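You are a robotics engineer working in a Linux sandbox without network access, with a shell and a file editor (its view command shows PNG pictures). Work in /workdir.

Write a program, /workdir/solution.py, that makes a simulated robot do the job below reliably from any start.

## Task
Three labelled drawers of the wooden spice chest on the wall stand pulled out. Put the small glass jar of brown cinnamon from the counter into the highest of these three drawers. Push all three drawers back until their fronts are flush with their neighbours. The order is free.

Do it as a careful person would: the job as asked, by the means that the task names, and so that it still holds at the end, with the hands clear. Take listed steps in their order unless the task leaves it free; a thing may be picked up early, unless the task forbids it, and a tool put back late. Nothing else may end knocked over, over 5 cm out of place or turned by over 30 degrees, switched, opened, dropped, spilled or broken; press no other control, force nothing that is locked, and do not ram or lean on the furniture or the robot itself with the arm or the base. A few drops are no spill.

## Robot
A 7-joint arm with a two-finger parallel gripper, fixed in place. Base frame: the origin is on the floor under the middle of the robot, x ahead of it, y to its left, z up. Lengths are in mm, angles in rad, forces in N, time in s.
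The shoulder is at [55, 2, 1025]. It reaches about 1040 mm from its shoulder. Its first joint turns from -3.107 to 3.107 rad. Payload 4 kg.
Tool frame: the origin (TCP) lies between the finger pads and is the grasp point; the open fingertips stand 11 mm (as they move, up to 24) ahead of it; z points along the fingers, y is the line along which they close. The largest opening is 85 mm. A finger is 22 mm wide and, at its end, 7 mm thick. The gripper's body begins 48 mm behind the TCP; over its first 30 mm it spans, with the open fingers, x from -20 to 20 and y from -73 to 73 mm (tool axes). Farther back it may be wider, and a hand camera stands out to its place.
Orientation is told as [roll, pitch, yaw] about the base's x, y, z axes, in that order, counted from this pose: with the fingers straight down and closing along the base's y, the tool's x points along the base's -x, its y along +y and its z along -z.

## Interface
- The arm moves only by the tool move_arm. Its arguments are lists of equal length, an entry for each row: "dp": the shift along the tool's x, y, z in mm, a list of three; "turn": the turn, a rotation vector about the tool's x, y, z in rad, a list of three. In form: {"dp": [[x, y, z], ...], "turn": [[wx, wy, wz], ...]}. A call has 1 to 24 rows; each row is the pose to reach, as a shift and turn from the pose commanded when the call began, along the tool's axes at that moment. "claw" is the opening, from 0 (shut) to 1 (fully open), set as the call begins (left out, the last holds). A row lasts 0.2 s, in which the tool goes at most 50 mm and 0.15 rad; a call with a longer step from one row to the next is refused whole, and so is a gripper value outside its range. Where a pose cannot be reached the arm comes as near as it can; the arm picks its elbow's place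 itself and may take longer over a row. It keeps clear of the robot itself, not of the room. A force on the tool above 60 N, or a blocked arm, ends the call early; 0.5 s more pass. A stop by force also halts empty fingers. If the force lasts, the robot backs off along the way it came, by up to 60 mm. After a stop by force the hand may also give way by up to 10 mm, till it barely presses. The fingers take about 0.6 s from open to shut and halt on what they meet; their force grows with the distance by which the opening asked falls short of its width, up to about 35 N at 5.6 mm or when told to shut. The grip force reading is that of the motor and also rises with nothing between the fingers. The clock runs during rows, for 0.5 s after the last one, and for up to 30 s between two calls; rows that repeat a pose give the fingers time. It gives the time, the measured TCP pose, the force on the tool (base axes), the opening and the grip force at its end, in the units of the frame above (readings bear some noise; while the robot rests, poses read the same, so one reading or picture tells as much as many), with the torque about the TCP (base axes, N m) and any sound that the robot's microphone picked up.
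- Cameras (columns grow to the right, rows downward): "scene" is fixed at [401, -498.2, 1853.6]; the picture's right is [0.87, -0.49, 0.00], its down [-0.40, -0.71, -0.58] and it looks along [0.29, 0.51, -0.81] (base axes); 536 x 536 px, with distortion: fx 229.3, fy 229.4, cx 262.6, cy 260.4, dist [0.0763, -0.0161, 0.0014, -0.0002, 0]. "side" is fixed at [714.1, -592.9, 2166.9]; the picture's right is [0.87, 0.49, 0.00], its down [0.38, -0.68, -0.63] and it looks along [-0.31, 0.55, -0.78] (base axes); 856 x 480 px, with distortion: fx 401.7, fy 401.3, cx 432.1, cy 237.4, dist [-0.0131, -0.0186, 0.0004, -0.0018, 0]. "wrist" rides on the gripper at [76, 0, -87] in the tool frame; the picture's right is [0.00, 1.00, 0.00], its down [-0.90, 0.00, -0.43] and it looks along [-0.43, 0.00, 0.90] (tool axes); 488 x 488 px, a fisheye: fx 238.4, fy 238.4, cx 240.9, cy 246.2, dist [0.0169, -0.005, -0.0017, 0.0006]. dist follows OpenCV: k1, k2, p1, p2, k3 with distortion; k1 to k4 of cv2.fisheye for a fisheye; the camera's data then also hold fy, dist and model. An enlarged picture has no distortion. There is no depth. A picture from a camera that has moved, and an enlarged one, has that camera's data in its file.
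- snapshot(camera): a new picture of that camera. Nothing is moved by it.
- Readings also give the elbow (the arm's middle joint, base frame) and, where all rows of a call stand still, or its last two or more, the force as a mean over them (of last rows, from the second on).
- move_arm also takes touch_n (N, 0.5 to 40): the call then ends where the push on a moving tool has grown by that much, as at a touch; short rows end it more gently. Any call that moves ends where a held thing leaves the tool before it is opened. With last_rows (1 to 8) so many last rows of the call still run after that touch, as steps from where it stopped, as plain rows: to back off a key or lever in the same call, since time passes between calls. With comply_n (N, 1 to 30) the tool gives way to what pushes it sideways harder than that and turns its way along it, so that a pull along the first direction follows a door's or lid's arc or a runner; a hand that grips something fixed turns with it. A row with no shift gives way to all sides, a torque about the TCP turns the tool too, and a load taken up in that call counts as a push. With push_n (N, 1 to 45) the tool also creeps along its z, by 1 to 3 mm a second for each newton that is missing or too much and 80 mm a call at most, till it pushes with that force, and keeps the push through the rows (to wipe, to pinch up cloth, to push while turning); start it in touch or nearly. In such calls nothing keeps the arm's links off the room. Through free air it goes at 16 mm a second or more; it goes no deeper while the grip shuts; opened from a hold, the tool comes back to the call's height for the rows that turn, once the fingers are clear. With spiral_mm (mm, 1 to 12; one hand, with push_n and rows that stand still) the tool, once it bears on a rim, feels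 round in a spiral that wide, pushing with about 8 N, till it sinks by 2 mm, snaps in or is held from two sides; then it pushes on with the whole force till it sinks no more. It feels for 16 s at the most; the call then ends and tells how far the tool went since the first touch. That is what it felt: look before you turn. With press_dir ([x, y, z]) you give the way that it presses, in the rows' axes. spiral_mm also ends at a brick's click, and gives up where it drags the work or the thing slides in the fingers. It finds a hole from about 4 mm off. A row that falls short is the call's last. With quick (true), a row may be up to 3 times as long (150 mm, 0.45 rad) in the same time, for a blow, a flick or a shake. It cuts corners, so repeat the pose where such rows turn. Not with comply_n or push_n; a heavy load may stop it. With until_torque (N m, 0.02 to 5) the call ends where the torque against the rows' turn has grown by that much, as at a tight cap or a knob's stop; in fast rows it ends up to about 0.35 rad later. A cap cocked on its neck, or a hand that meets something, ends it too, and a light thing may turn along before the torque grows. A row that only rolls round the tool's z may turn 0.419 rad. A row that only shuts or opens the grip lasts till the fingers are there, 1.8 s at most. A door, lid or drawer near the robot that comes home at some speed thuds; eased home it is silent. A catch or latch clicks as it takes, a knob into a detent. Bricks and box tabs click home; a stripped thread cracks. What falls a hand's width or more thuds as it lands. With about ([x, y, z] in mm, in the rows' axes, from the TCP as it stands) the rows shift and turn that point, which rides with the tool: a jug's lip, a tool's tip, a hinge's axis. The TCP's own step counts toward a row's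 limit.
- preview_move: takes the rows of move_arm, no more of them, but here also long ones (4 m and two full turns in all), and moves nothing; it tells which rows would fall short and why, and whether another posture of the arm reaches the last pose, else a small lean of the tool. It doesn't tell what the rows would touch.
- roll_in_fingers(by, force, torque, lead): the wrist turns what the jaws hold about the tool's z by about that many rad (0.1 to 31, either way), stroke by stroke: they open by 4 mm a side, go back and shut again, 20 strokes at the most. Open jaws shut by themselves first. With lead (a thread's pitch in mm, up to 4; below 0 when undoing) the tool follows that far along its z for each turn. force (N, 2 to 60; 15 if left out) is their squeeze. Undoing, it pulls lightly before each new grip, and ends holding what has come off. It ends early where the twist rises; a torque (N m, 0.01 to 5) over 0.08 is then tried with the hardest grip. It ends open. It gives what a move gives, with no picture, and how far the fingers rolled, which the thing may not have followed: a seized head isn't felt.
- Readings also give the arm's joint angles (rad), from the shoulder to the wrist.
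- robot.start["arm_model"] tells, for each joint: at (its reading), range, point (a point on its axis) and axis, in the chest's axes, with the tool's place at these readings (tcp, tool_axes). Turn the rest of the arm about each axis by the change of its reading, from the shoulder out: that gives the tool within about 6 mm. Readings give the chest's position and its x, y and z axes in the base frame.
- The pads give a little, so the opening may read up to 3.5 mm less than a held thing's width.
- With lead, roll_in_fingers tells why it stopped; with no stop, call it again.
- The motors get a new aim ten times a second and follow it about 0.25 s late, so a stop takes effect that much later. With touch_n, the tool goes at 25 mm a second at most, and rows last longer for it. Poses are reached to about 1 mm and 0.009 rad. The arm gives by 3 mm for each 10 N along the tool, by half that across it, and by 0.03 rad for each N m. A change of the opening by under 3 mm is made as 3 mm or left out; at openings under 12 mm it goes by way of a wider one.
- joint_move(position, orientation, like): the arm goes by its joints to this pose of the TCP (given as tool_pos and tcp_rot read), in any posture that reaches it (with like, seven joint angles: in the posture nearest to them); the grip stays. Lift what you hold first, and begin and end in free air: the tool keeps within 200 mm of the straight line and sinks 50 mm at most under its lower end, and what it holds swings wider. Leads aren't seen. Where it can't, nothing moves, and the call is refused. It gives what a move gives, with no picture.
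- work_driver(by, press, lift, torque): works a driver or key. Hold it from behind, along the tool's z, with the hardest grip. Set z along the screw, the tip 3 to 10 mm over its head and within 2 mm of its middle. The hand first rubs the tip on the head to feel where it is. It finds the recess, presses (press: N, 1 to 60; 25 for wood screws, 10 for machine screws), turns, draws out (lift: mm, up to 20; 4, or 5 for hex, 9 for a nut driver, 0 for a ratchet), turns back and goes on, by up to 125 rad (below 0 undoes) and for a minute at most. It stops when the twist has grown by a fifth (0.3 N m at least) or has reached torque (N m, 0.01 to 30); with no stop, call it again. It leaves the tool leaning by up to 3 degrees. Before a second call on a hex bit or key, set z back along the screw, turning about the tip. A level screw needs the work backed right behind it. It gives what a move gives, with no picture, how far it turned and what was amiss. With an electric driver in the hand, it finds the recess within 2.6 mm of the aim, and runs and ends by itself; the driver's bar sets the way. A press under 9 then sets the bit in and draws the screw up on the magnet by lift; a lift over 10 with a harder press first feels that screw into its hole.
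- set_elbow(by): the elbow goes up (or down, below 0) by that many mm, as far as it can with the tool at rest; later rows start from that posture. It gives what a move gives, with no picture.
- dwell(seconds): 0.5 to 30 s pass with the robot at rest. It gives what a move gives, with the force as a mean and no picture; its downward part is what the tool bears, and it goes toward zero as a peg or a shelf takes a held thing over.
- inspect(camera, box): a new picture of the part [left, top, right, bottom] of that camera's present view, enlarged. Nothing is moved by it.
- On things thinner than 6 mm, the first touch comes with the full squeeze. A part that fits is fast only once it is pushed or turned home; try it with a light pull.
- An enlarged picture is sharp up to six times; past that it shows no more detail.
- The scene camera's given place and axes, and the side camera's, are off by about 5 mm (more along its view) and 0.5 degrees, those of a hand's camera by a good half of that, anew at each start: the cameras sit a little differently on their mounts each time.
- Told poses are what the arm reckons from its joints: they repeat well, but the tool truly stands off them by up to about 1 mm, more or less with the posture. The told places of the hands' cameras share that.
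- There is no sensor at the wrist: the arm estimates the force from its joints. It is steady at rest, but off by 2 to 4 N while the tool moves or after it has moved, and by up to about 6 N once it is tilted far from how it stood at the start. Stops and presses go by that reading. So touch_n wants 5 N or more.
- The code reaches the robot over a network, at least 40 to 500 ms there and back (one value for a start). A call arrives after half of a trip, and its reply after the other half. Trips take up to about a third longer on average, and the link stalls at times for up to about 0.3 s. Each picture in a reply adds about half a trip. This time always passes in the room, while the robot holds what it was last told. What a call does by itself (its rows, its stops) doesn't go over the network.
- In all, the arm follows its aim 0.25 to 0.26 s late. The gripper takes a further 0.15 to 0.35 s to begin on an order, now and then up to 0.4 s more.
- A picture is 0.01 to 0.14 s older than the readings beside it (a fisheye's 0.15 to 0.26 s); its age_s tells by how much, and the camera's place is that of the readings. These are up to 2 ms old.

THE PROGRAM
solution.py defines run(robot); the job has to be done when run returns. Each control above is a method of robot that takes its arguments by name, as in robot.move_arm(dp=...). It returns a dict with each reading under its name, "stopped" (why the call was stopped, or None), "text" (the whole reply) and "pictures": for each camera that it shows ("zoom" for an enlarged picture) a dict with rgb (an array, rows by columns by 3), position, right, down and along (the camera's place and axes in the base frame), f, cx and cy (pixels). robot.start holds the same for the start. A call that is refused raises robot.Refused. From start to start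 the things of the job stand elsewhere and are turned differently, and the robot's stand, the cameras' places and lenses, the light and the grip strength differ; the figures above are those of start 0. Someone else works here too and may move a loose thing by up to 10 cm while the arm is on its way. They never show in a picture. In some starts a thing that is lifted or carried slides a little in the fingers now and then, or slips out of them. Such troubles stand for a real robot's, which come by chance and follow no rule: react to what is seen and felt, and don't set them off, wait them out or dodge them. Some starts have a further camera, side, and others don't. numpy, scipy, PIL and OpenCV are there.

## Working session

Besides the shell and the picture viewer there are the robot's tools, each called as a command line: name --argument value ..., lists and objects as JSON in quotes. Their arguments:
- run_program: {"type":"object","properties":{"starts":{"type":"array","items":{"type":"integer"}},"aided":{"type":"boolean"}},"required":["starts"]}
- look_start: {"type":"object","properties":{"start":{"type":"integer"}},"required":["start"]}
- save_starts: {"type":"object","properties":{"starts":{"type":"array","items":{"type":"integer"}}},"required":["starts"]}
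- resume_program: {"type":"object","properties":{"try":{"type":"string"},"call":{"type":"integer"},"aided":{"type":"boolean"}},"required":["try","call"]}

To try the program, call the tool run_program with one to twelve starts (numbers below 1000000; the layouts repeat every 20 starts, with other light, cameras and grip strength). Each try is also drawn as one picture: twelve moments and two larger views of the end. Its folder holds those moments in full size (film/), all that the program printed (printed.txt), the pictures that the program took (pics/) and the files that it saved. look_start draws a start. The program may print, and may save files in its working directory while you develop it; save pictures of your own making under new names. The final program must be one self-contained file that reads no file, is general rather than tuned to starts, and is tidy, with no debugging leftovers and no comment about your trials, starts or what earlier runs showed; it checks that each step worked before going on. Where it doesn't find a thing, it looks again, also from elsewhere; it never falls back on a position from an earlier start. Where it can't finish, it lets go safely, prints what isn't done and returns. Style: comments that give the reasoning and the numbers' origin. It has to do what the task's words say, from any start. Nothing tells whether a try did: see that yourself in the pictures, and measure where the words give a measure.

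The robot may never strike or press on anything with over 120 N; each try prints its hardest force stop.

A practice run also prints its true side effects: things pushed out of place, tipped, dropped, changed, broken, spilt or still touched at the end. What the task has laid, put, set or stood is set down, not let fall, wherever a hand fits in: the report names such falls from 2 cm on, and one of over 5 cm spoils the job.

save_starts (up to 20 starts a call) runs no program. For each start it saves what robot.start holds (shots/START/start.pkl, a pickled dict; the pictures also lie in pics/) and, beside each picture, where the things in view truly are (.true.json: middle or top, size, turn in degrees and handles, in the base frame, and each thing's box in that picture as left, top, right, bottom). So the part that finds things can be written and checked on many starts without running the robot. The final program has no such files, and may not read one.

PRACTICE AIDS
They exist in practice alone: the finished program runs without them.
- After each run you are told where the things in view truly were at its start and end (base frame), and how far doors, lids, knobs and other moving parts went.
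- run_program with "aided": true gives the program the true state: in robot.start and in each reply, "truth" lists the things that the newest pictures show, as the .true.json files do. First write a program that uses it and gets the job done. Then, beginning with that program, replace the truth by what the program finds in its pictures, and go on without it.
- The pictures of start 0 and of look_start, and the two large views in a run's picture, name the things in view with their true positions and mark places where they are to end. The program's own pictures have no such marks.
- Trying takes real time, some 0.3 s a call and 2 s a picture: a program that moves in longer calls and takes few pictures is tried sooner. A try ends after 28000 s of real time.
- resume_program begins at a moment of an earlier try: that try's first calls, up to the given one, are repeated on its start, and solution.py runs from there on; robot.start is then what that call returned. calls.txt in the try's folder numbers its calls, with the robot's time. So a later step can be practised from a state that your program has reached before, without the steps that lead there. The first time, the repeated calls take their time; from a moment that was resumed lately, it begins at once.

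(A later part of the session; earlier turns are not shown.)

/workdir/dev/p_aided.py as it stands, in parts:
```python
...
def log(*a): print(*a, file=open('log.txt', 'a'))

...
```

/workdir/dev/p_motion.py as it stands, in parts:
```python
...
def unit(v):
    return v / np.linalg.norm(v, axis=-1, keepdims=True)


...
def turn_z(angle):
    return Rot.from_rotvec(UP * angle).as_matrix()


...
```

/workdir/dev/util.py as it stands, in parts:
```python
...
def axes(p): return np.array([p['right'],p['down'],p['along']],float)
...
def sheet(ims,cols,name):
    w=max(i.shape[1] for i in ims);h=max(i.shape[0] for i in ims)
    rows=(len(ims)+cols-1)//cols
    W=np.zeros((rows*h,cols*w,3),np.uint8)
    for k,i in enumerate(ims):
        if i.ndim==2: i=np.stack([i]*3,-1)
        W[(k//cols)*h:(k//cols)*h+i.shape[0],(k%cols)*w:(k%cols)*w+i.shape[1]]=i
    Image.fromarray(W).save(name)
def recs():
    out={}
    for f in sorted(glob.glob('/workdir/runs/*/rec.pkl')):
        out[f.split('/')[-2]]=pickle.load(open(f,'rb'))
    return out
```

View /workdir/dev/c.png

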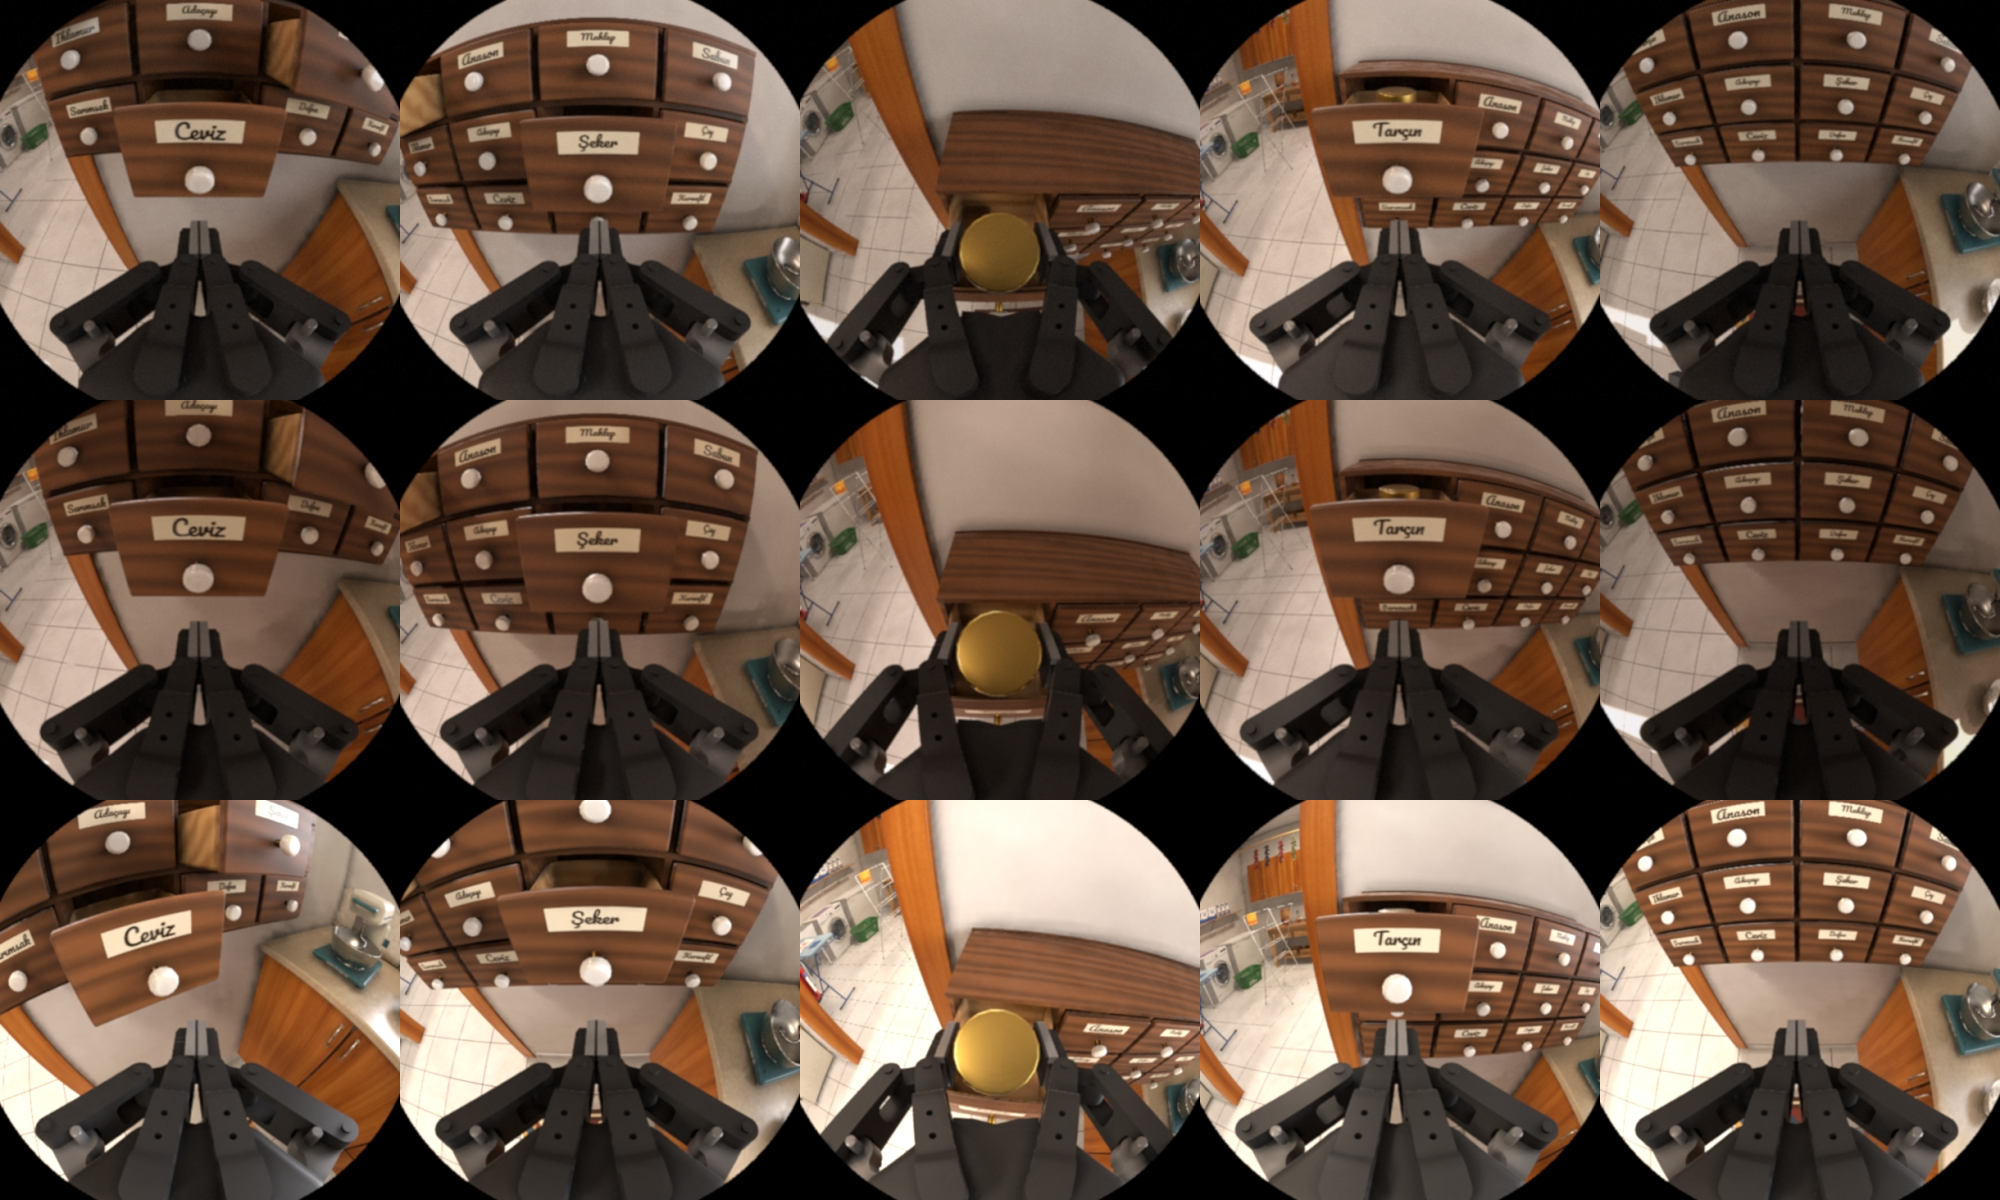

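View /workdir/dev/d.png

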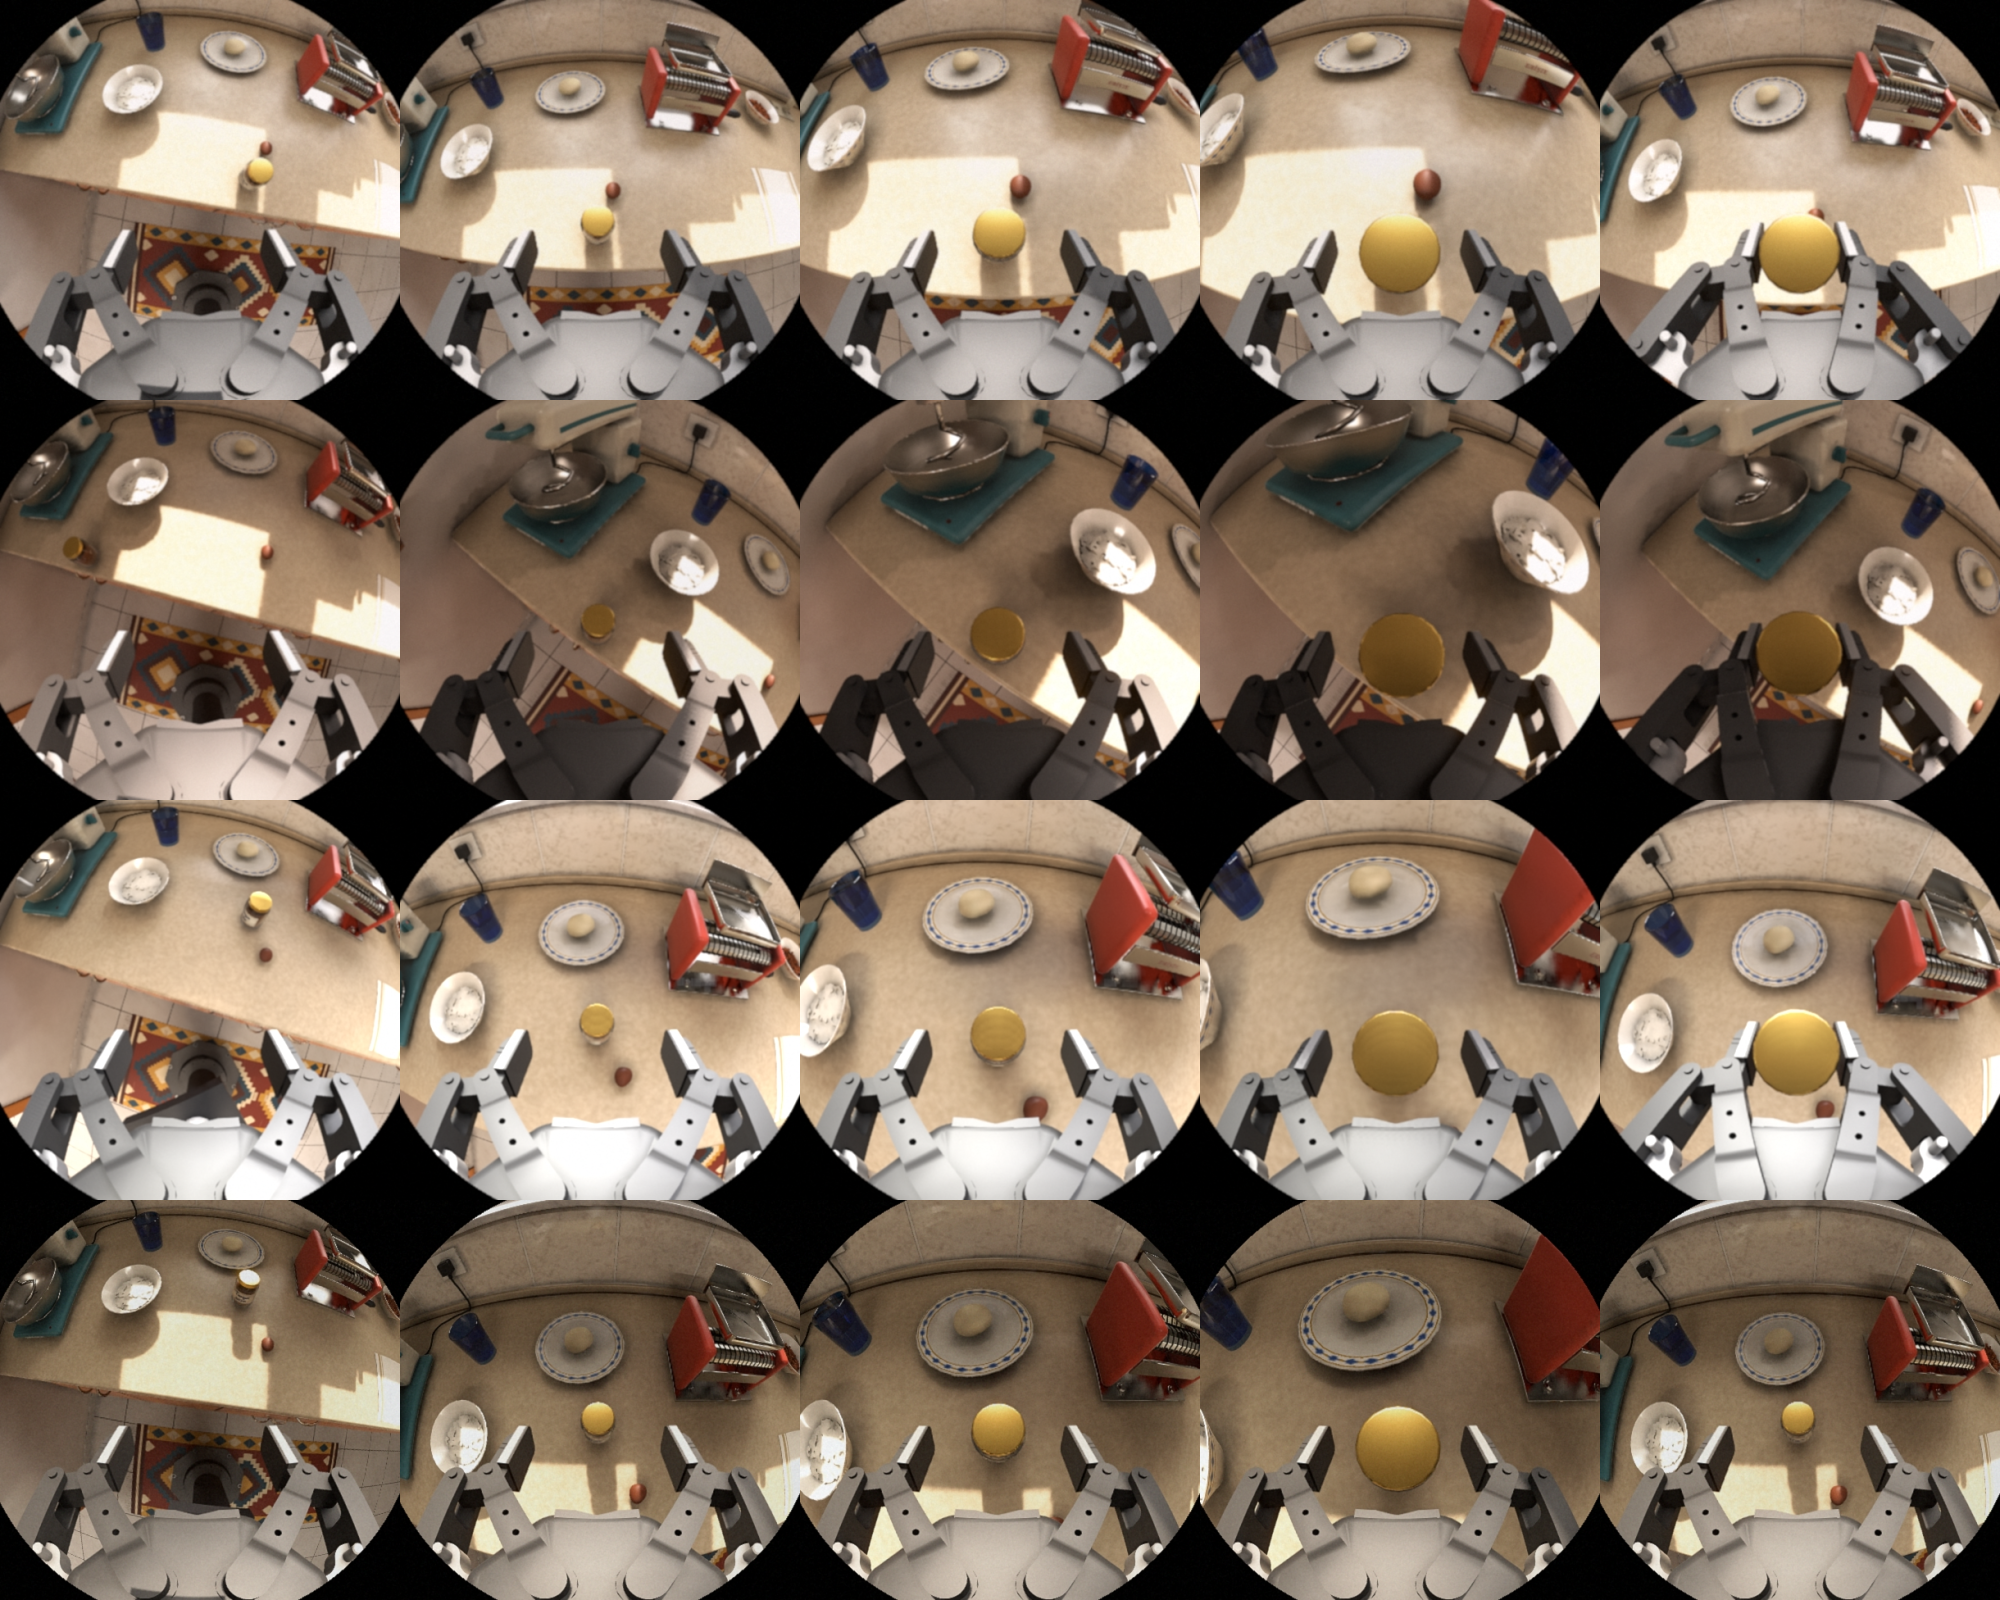

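```bash
cd /workdir/dev; cat > v1.py <<'E'
COLUMN, ROW = 150.0, 108.0
DRAWERS = [(c, r) for r in range(3) for c in range(4)]
KNOB_HEIGHT, KNOB_RADIUS = 1296.0, 12.5
MOST_OUT = 140


def ramp(value, none, full):
    return np.clip((value - none) / (full - none), 0, 1)


def circle(n):
    angle = np.arange(n) * 2 * np.pi / n
    return np.c_[np.cos(angle), np.sin(angle)]


class View:
    def __init__(self, picture):
        self.camera = picture
        self.position = np.array(picture['position'])
        self.axes = np.array([picture['right'], picture['down'], picture['along']])
        self.log = np.log(cv2.GaussianBlur(picture['rgb'].astype(np.float32), (0, 0), 0.7) + 6)

    def project(self, points):
        camera = self.camera
        x, y, z = np.moveaxis((points - self.position) @ self.axes.T, -1, 0)
        side, k = np.hypot(x, y) + 1e-9, camera['dist']
        angle = np.arctan2(side, z)
        if camera['model'] == 'fisheye':
            out = angle * np.polyval([*k[::-1], 1], angle ** 2)
            seen = angle < 1.03
        else:
            slope = np.tan(np.minimum(angle, 1.2))
            out = slope * np.polyval([k[4], k[1], k[0], 1], slope ** 2)
            seen = angle < 1.2
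        return np.where(seen[..., None], np.stack([camera['cx'] + camera['f'] * out * x / side,
                         camera['cy'] + camera['fy'] * out * y / side], -1), -1e3)

    def sample(self, image, points, outside=np.nan):
        pixels = self.project(points).astype(np.float32)
        return cv2.remap(image, pixels.reshape(-1, *pixels.shape[-2:]), None, cv2.INTER_LINEAR,
                         borderValue=outside).reshape(points.shape[:-1])

    def discs(self, image, middle, plane, reach, radii, least):
        """Bright discs on a plane."""
        cell = min(radii) / 6
        u, v = np.meshgrid(*(np.arange(-r, r, cell) for r in reach))
        points = middle + np.stack([u, v], -1) @ plane
        flat = self.sample(image, points)
        scores = []
        for radius in radii:
            rings = [np.array([np.roll(flat, shift, (0, 1)) for shift in np.rint(circle(16) * share * radius / cell).astype(int)])
                     for share in (0.7, 1.3)]
            contrast = np.nan_to_num(np.minimum(rings[0], flat + 0.15) - rings[1])
            scores.append(np.sort(contrast, 0)[2:8].mean(0))
        score = np.max(scores, 0)
        peaks = np.argwhere((score > least) & (score == cv2.dilate(score, np.ones((11, 11)))))
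        found = []
        for i in map(tuple, peaks):
            centre, radius, misfit = self.trace(image, points[i], plane, radii[np.argmax([s[i] for s in scores])])
            found.append((score[i], centre, radius, misfit))
        return sorted(found, key=lambda f: -f[0])

    def trace(self, image, centre, plane, radius):
        ways = circle(32)
        for _ in range(2):
            steps = radius * np.linspace(0.6, 1.4, 33)
            along = self.sample(image, centre + (ways @ plane)[:, None] * steps[:, None])
            fall = np.nan_to_num(np.exp(along[:, :-4] * 0.5) - np.exp(along[:, 4:] * 0.5))
            weight = np.maximum(fall - 0.6 * fall.max(1, keepdims=True), 0) + 1e-9
            edge = weight @ steps[2:-2] / weight.sum(1)
            trust = np.clip(fall.max(1) / (np.median(fall.max(1)) + 1e-9), 0, 1)
            miss = lambda v: np.linalg.norm(ways * edge[:, None] - v[:2], axis=1) - v[2]
            v = least_squares(lambda v: trust * miss(v), [0, 0, radius], loss='cauchy', f_scale=0.04 * radius).x
            centre, radius = centre + v[:2] @ plane, v[2]
        return centre, radius, np.quantile(np.abs(miss(v)), 0.7) / radius
E
cat > t_knob.py <<'E'
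from util import *
exec(open('p_motion.py').read()); exec(open('v1.py').read())
import time
np.set_printoptions(precision=2,suppress=True,linewidth=200)
RR=recs(); rows=[]; fp=[]; ims=[]
for k,r in RR.items():
    A=turn_z(r['heading']); o=r['origin']; out={(0,0):120,(2,1):80,(1,2):100}
    for e in r['rec']:
        t=e['tag']
        if t.startswith('pushed'): out.pop(eval(t[6:]),None)
        if not (t in('chest','end') or 'push' in t): continue
        v=View(e['pic']); t0=time.time()
        f=v.discs(v.log[...,2],o+A@[0,-225,-108],A.T[1:],(520,330),12.5*1.2**np.arange(0,6),0.15)
        dt=time.time()-t0
        K=np.array([o+A@[-out.get(d,0),-150*d[0],-108*d[1]] for d in DRAWERS])
        im=e['pic']['rgb'].copy()
        for sc,c,rad,mf in f:
            ray=c-v.position; s=((K-v.position)@A[:,0])/(ray@A[:,0])
            err=(v.position+s[:,None]*ray-K)@A; j=np.linalg.norm(err,axis=1).argmin()
            good=np.linalg.norm(err[j])<10
            (rows if good else fp).append([sc,rad*s[j],mf,*err[j,1:],DRAWERS[j] in out])
            cv2.circle(im,tuple(v.project(c).round().astype(int)),3,(0,255,0) if good else (255,0,255),-1)
        if t=='chest': ims.append(im[:270])
print(dt)
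rows=np.array(rows);fp=np.array(fp)
for a in (rows,rows[rows[:,5]>0],fp): print(len(a)); print(np.quantile(a,[0,.02,.1,.5,.9,.98,1],axis=0))
sheet(ims[:12],3,'c.png')
E
python t_knob.py
```

```text
0.4071986675262451
768
[[ 0.16  7.62  0.01 -8.66 -9.27  0.  ]
 [ 0.33 11.23  0.01 -6.53 -6.57  0.  ]
 [ 0.65 12.03  0.03 -3.3  -3.88  0.  ]
 [ 1.16 13.08  0.09  0.4  -0.41  0.  ]
 [ 1.52 13.97  0.17  3.76  4.5   1.  ]
 [ 1.64 15.46  0.23  6.78  7.28  1.  ]
 [ 1.74 21.62  0.4   9.51  9.64  1.  ]]
79
[[ 0.39 10.54  0.03 -8.11 -9.02  1.  ]
 [ 0.74 11.3   0.03 -4.35 -4.64  1.  ]
 [ 0.81 12.73  0.06 -1.45 -2.92  1.  ]
 [ 1.42 13.42  0.09  0.26  0.22  1.  ]
 [ 1.59 13.93  0.15  2.76  4.52  1.  ]
 [ 1.65 14.41  0.18  4.97  7.41  1.  ]
 [ 1.67 14.66  0.2   6.26  7.53  1.  ]]
3530
[[   0.15    3.7     0.02 -282.6  -211.98    0.  ]
 [   0.15    5.74    0.09  -72.52 -160.66    0.  ]
 [   0.17    9.54    0.12  -50.36  -59.3     0.  ]
 [   0.37   12.15    0.16    5.05    9.72    0.  ]
 [   0.91   23.79    0.22   64.29   52.89    1.  ]
 [   1.07   34.4     0.27  113.71   85.4     1.  ]
 [   1.33   41.14    0.4   252.1   122.97    1.  ]]
```

View /workdir/dev/c.png

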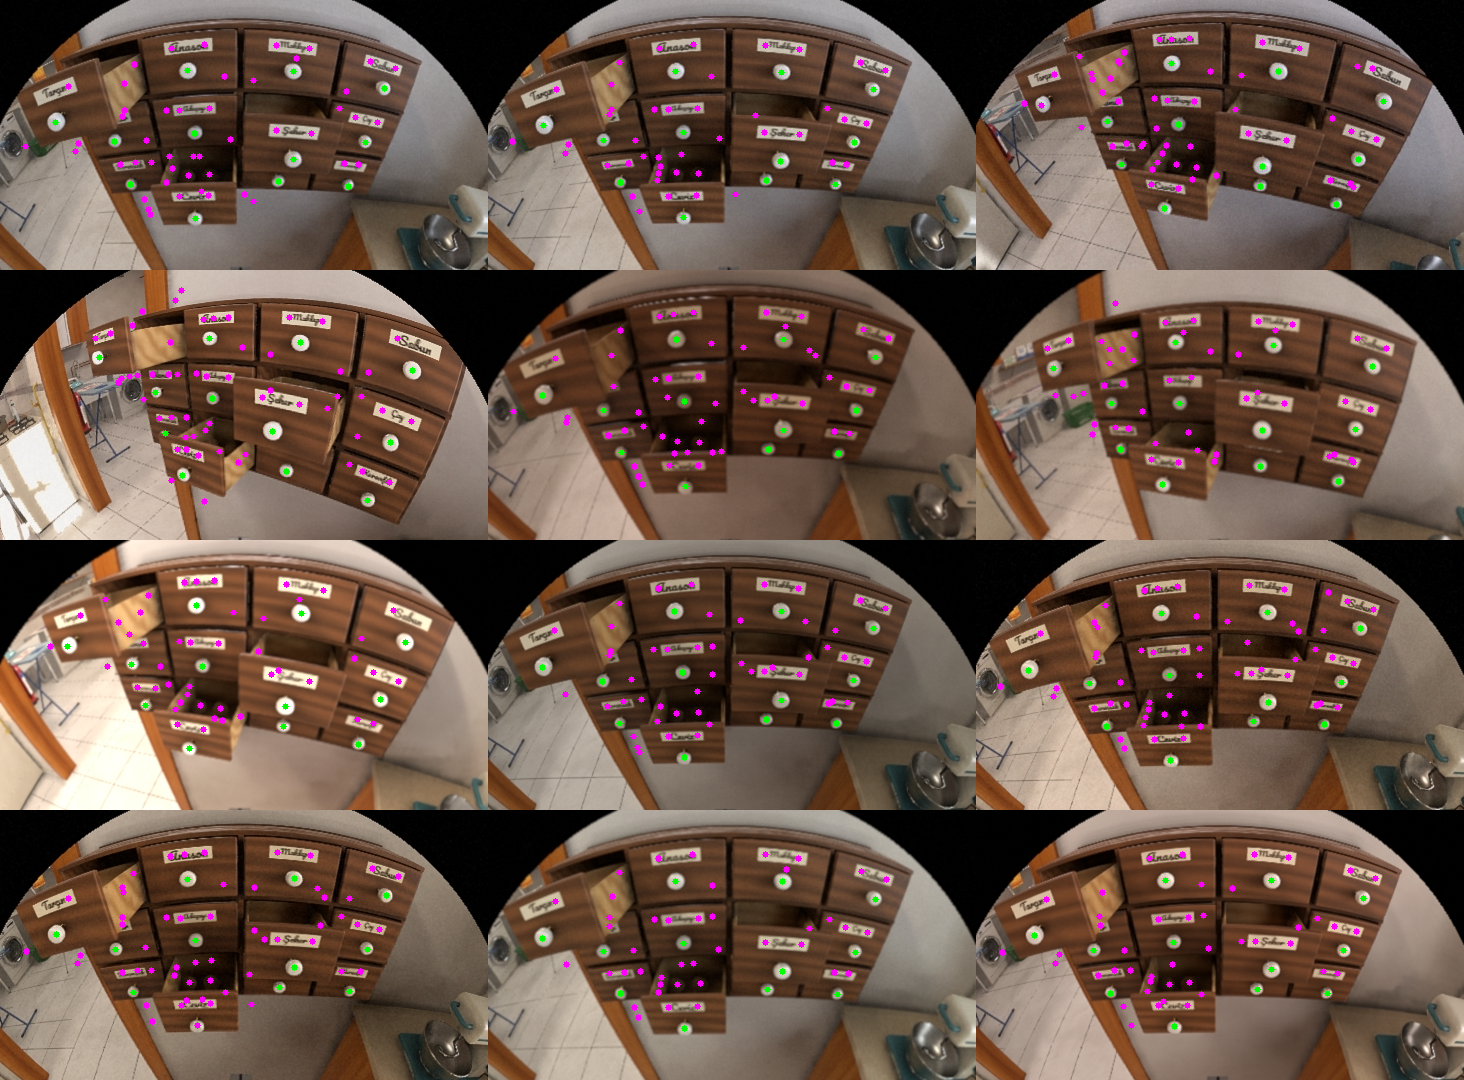

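```bash
cd /workdir/dev; python - <<'E'
s=open('v1.py').read()
s=s[:s.index('    def discs(')]+'''    def rays(self, pixels):
        camera = self.camera
        matrix = np.array([[camera['f'], 0, camera['cx']], [0, camera['fy'], camera['cy']], [0, 0, 1]])
        flat = cv2.fisheye.undistortPoints(np.reshape(pixels, (-1, 1, 2)).astype(float), matrix, np.array(camera['dist']))[:, 0]
        return unit(np.c_[flat, np.ones(len(flat))]) @ self.axes

    def round_spots(self, image, levels, areas):
        spots = []
        for level_ in levels:
            mask = cv2.morphologyEx((image > level_).astype(np.uint8), cv2.MORPH_OPEN, cv2.getStructuringElement(cv2.MORPH_ELLIPSE, (5, 5)))
            for outline in cv2.findContours(mask, cv2.RETR_LIST, cv2.CHAIN_APPROX_NONE)[0]:
                area = -cv2.contourArea(outline, True)
                if not areas[0] < area < areas[1]:
                    continue
                centre, sides, _ = cv2.fitEllipse(outline)
                ...
        return spots
'''
open('v1.py','w').write(s)
E
cat > t_knob2.py <<'E'
from util import *
exec(open('p_motion.py').read()); exec(open('v1.py').read())
RR=recs(); ims=[]
for k in ['008_start17','008_start13','008_start2','008_start24']:
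    r=RR[k]; A=turn_z(r['heading']); o=r['origin']; out={(0,0):120,(2,1):80,(1,2):100}
    e=r['rec'][0]; v=View(e['pic'])
    K=np.array([o+A@[-out.get(d,0),-150*d[0],-108*d[1]] for d in DRAWERS]); P=v.project(K)
    for ch in (0,1,2):
      for p in P:
        im=[e['pic']['rgb'],np.clip((v.log[...,2]-3)*100,0,255).astype(np.uint8),np.clip((v.log[...,2]-v.log[...,0]+1)*230,0,255).astype(np.uint8)][ch]
        c=cv2.resize(cv2.getRectSubPix(im,(32,32),tuple(p)),(128,128),interpolation=cv2.INTER_CUBIC)
        if c.ndim==2: c=np.stack([c]*3,-1)
        cv2.circle(c,(64,64),1,(255,0,0),-1); ims.append(c)
sheet(ims,12,'c.png')
E
python t_knob2.py
```

```text
(no output)
```

View /workdir/dev/c.png

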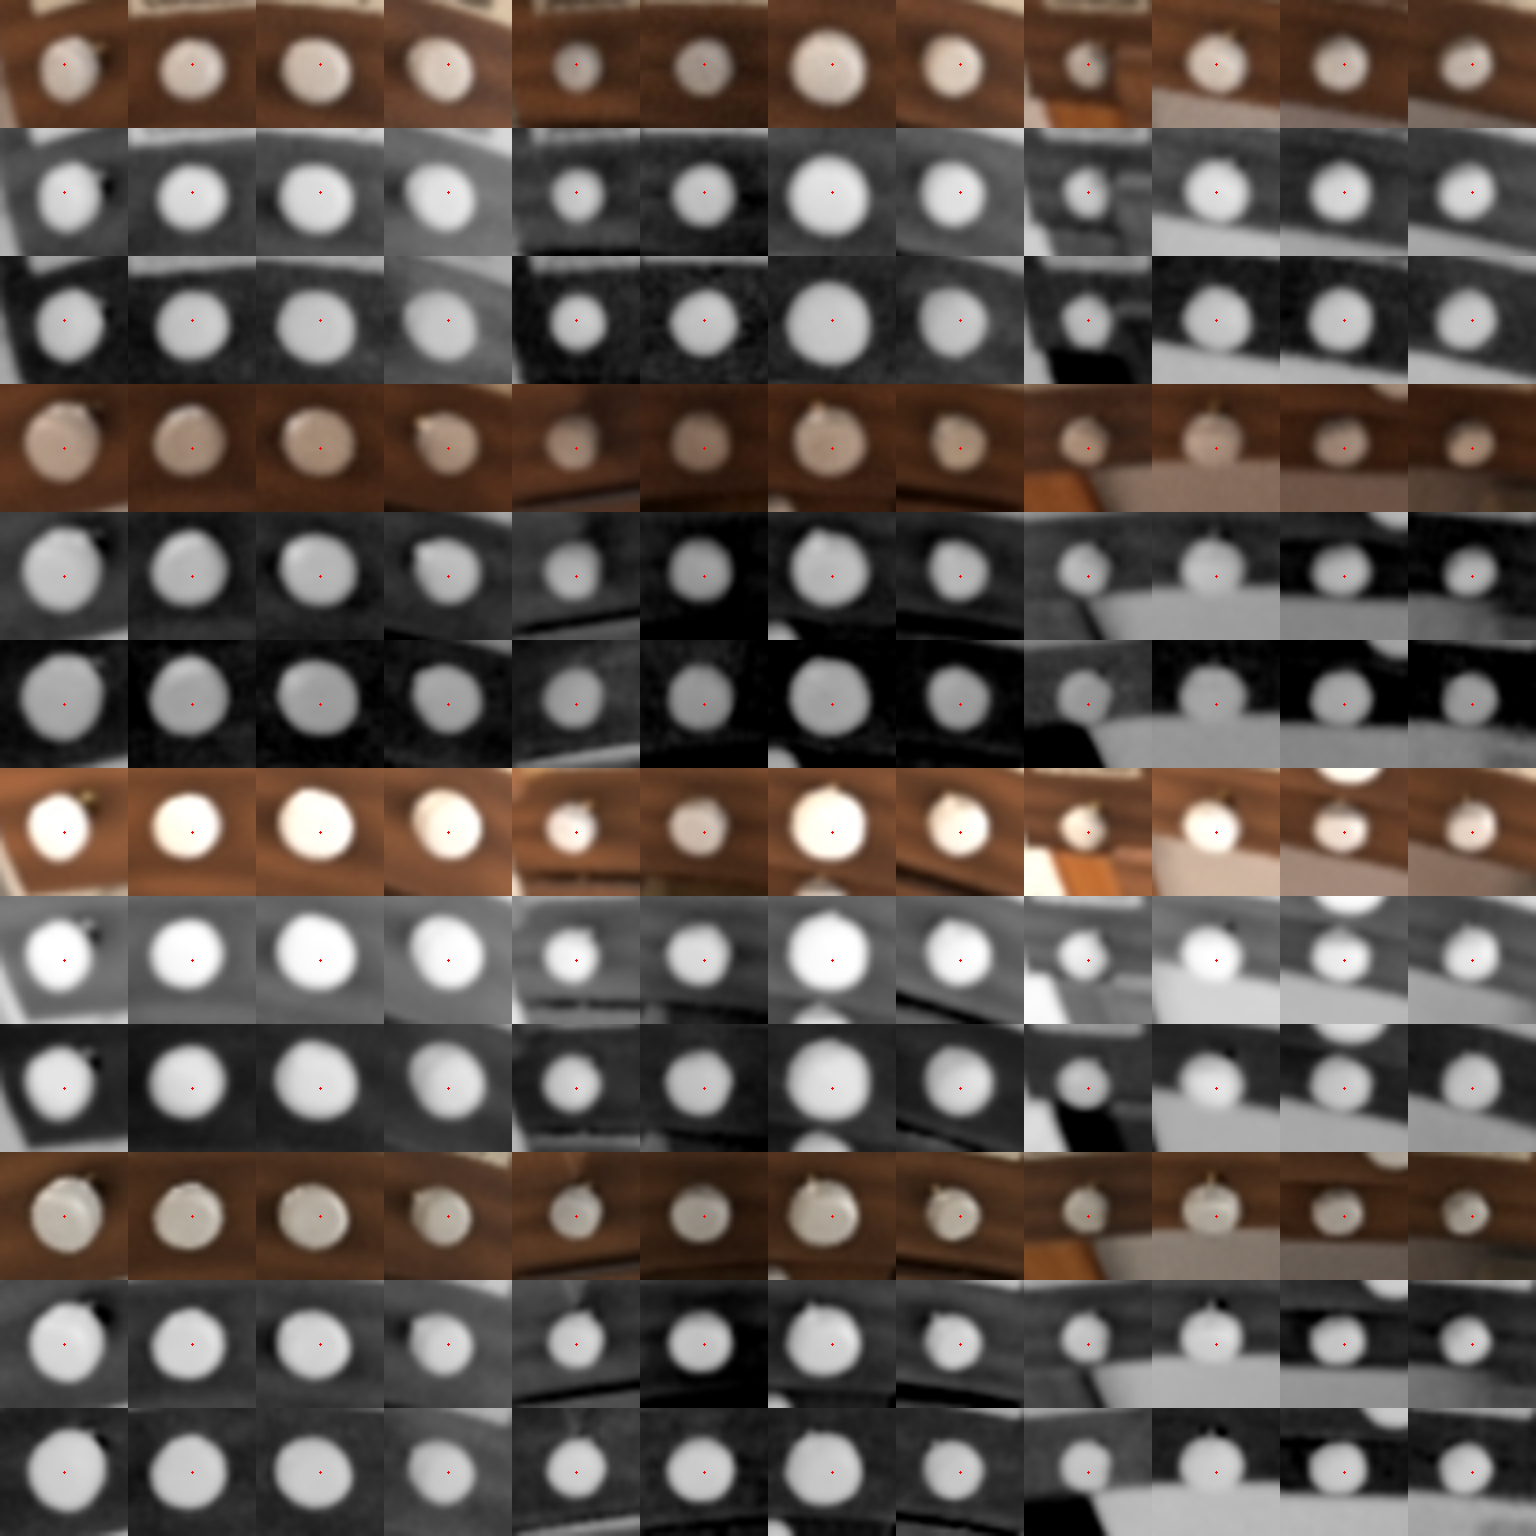

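```bash
cd /workdir/dev; python - <<'E'
s=open('v1.py').read()
s=s[:s.index('    def round_spots(')]+'''
def trace_disc(image, centre, radius):
    ways = circle(32)
    for _ in range(2):
        steps = radius * np.linspace(0.55, 1.45, 37)
        along = cv2.remap(image, (centre + ways[:, None] * steps[:, None]).astype(np.float32), None, cv2.INTER_LINEAR)
        fall = np.nan_to_num(along[:, :-4] - along[:, 4:])
        steepest = fall.max(1)
        weight = np.maximum(fall - 0.6 * steepest[:, None], 0) + 1e-9
        edge = ways * (weight @ steps[2:-2] / weight.sum(1))[:, None]
        trust = ramp(steepest, 0, np.median(steepest) + 1e-9)
        miss = lambda v: np.linalg.norm(edge - v[:2], axis=1) - v[2]
        v = least_squares(lambda v: trust * miss(v), [0, 0, radius], loss='cauchy', f_scale=0.05 * radius).x
        centre, radius = centre + v[:2], v[2]
    return centre, radius, np.quantile(np.abs(miss(v)), 0.65) / radius


def find_discs(image, radii, least):
    scores = []
    for radius in radii:
        inner, outer = (np.array([np.roll(image, shift, (0, 1)) for shift in np.rint(circle(16) * r).astype(int)])
                        for r in (0.65 * radius, 1.3 * radius + 1))
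        scores.append(np.nan_to_num(np.minimum(np.sort(inner, 0)[1], image) - np.sort(outer, 0)[8:13].mean(0)))
    score = np.max(scores, 0)
    found = []
    for i in map(tuple, np.argwhere((score > least) & (score == cv2.dilate(score, np.ones((11, 11)))))):
        found.append((score[i], *trace_disc(image, np.array(i[::-1]), radii[np.argmax([s[i] for s in scores])])))
    return sorted(found, key=lambda f: -f[0])
'''
open('v1.py','w').write(s)
E
cat > t_knob.py <<'E'
from util import *
exec(open('p_motion.py').read()); exec(open('v1.py').read())
import time
np.set_printoptions(precision=2,suppress=True,linewidth=200)
RR=recs(); rows=[]; fp=[]; ims=[]; store={}
for k,r in RR.items():
    A=turn_z(r['heading']); o=r['origin']; out={(0,0):120,(2,1):80,(1,2):100}
    for e in r['rec']:
        t=e['tag']
        if t.startswith('pushed'): out.pop(eval(t[6:]),None)
        if not (t in('chest','end') or 'push' in t): continue
        v=View(e['pic']); t0=time.time()
        f=find_discs(1.6*v.log[:300,:,2]-v.log[:300,:,0],4.5*1.22**np.arange(9),0.3)
        dt=time.time()-t0
        K=np.array([o+A@[-out.get(d,0),-150*d[0],-108*d[1]] for d in DRAWERS]); P=v.project(K)
        im=e['pic']['rgb'].copy()
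        for sc,c,rad,mf in f:
            err=c-P; j=np.linalg.norm(err,axis=1).argmin()
            good=np.linalg.norm(err[j])<6
            (rows if good else fp).append([sc,rad*np.linalg.norm(K[j]-v.position)/238.4,mf,*err[j],DRAWERS[j] in out])
            if mf<0.08 or good: cv2.circle(im,tuple(c.round().astype(int)),3,((0,255,0) if mf<0.08 else (0,0,255)) if good else (255,0,255),-1)
        if t=='chest': ims.append(im[:270])
print(dt)
rows=np.array(rows);fp=np.array(fp)
for a in (rows,rows[rows[:,5]>0],fp,fp[fp[:,2]<0.08]): print(len(a)); print(np.quantile(a,[0,.02,.1,.5,.9,.98,1],axis=0))
sheet(ims[:12],3,'c.png')
E
python t_knob.py
```

```text
0.48061513900756836
758
[[ 0.32  4.88  0.01 -5.32 -5.62  0.  ]
 [ 0.43 11.03  0.01 -3.98 -4.15  0.  ]
 [ 0.64 12.26  0.02 -2.45 -2.61  0.  ]
 [ 1.32 13.12  0.04 -0.39 -0.44  0.  ]
 [ 1.63 14.02  0.08  1.93  2.1   1.  ]
 [ 1.71 15.06  0.15  3.73  3.71  1.  ]
 [ 1.83 27.53  0.26  5.53  5.29  1.  ]]
81
[[ 0.33  7.29  0.01 -4.32 -4.69  1.  ]
 [ 0.49 11.58  0.01 -4.12 -4.36  1.  ]
 [ 0.71 12.06  0.02 -3.59 -2.58  1.  ]
 [ 1.53 12.86  0.03 -0.48 -0.34  1.  ]
 [ 1.65 13.61  0.08  2.    2.87  1.  ]
 [ 1.71 14.12  0.09  2.9   3.45  1.  ]
 [ 1.75 14.25  0.16  5.34  5.29  1.  ]]
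3856
[[   0.3     2.      0.01 -281.58 -211.45    0.  ]
 [   0.31    3.62    0.06 -197.9  -149.89    0.  ]
 [   0.33    5.72    0.1   -49.32  -71.21    0.  ]
 [   0.57   11.08    0.15   -1.35  -30.48    0.  ]
 [   1.14   24.44    0.22   44.32   36.29    1.  ]
 [   1.37   39.11    0.28   91.06   99.06    1.  ]
 [   1.78   70.51    0.46  164.95  164.43    1.  ]]
133
[[   0.3     2.34    0.01 -157.66 -195.73    0.  ]
 [   0.31    3.17    0.02 -134.6  -189.05    0.  ]
 [   0.36    5.3     0.03  -35.99  -92.5     0.  ]
 [   0.83   11.65    0.06   -7.21  -37.63    0.  ]
 [   1.6    16.03    0.08   56.8    33.25    1.  ]
 [   1.72   26.24    0.08   89.62   83.84    1.  ]
 [   1.78   42.89    0.08  101.81  164.43    1.  ]]
```

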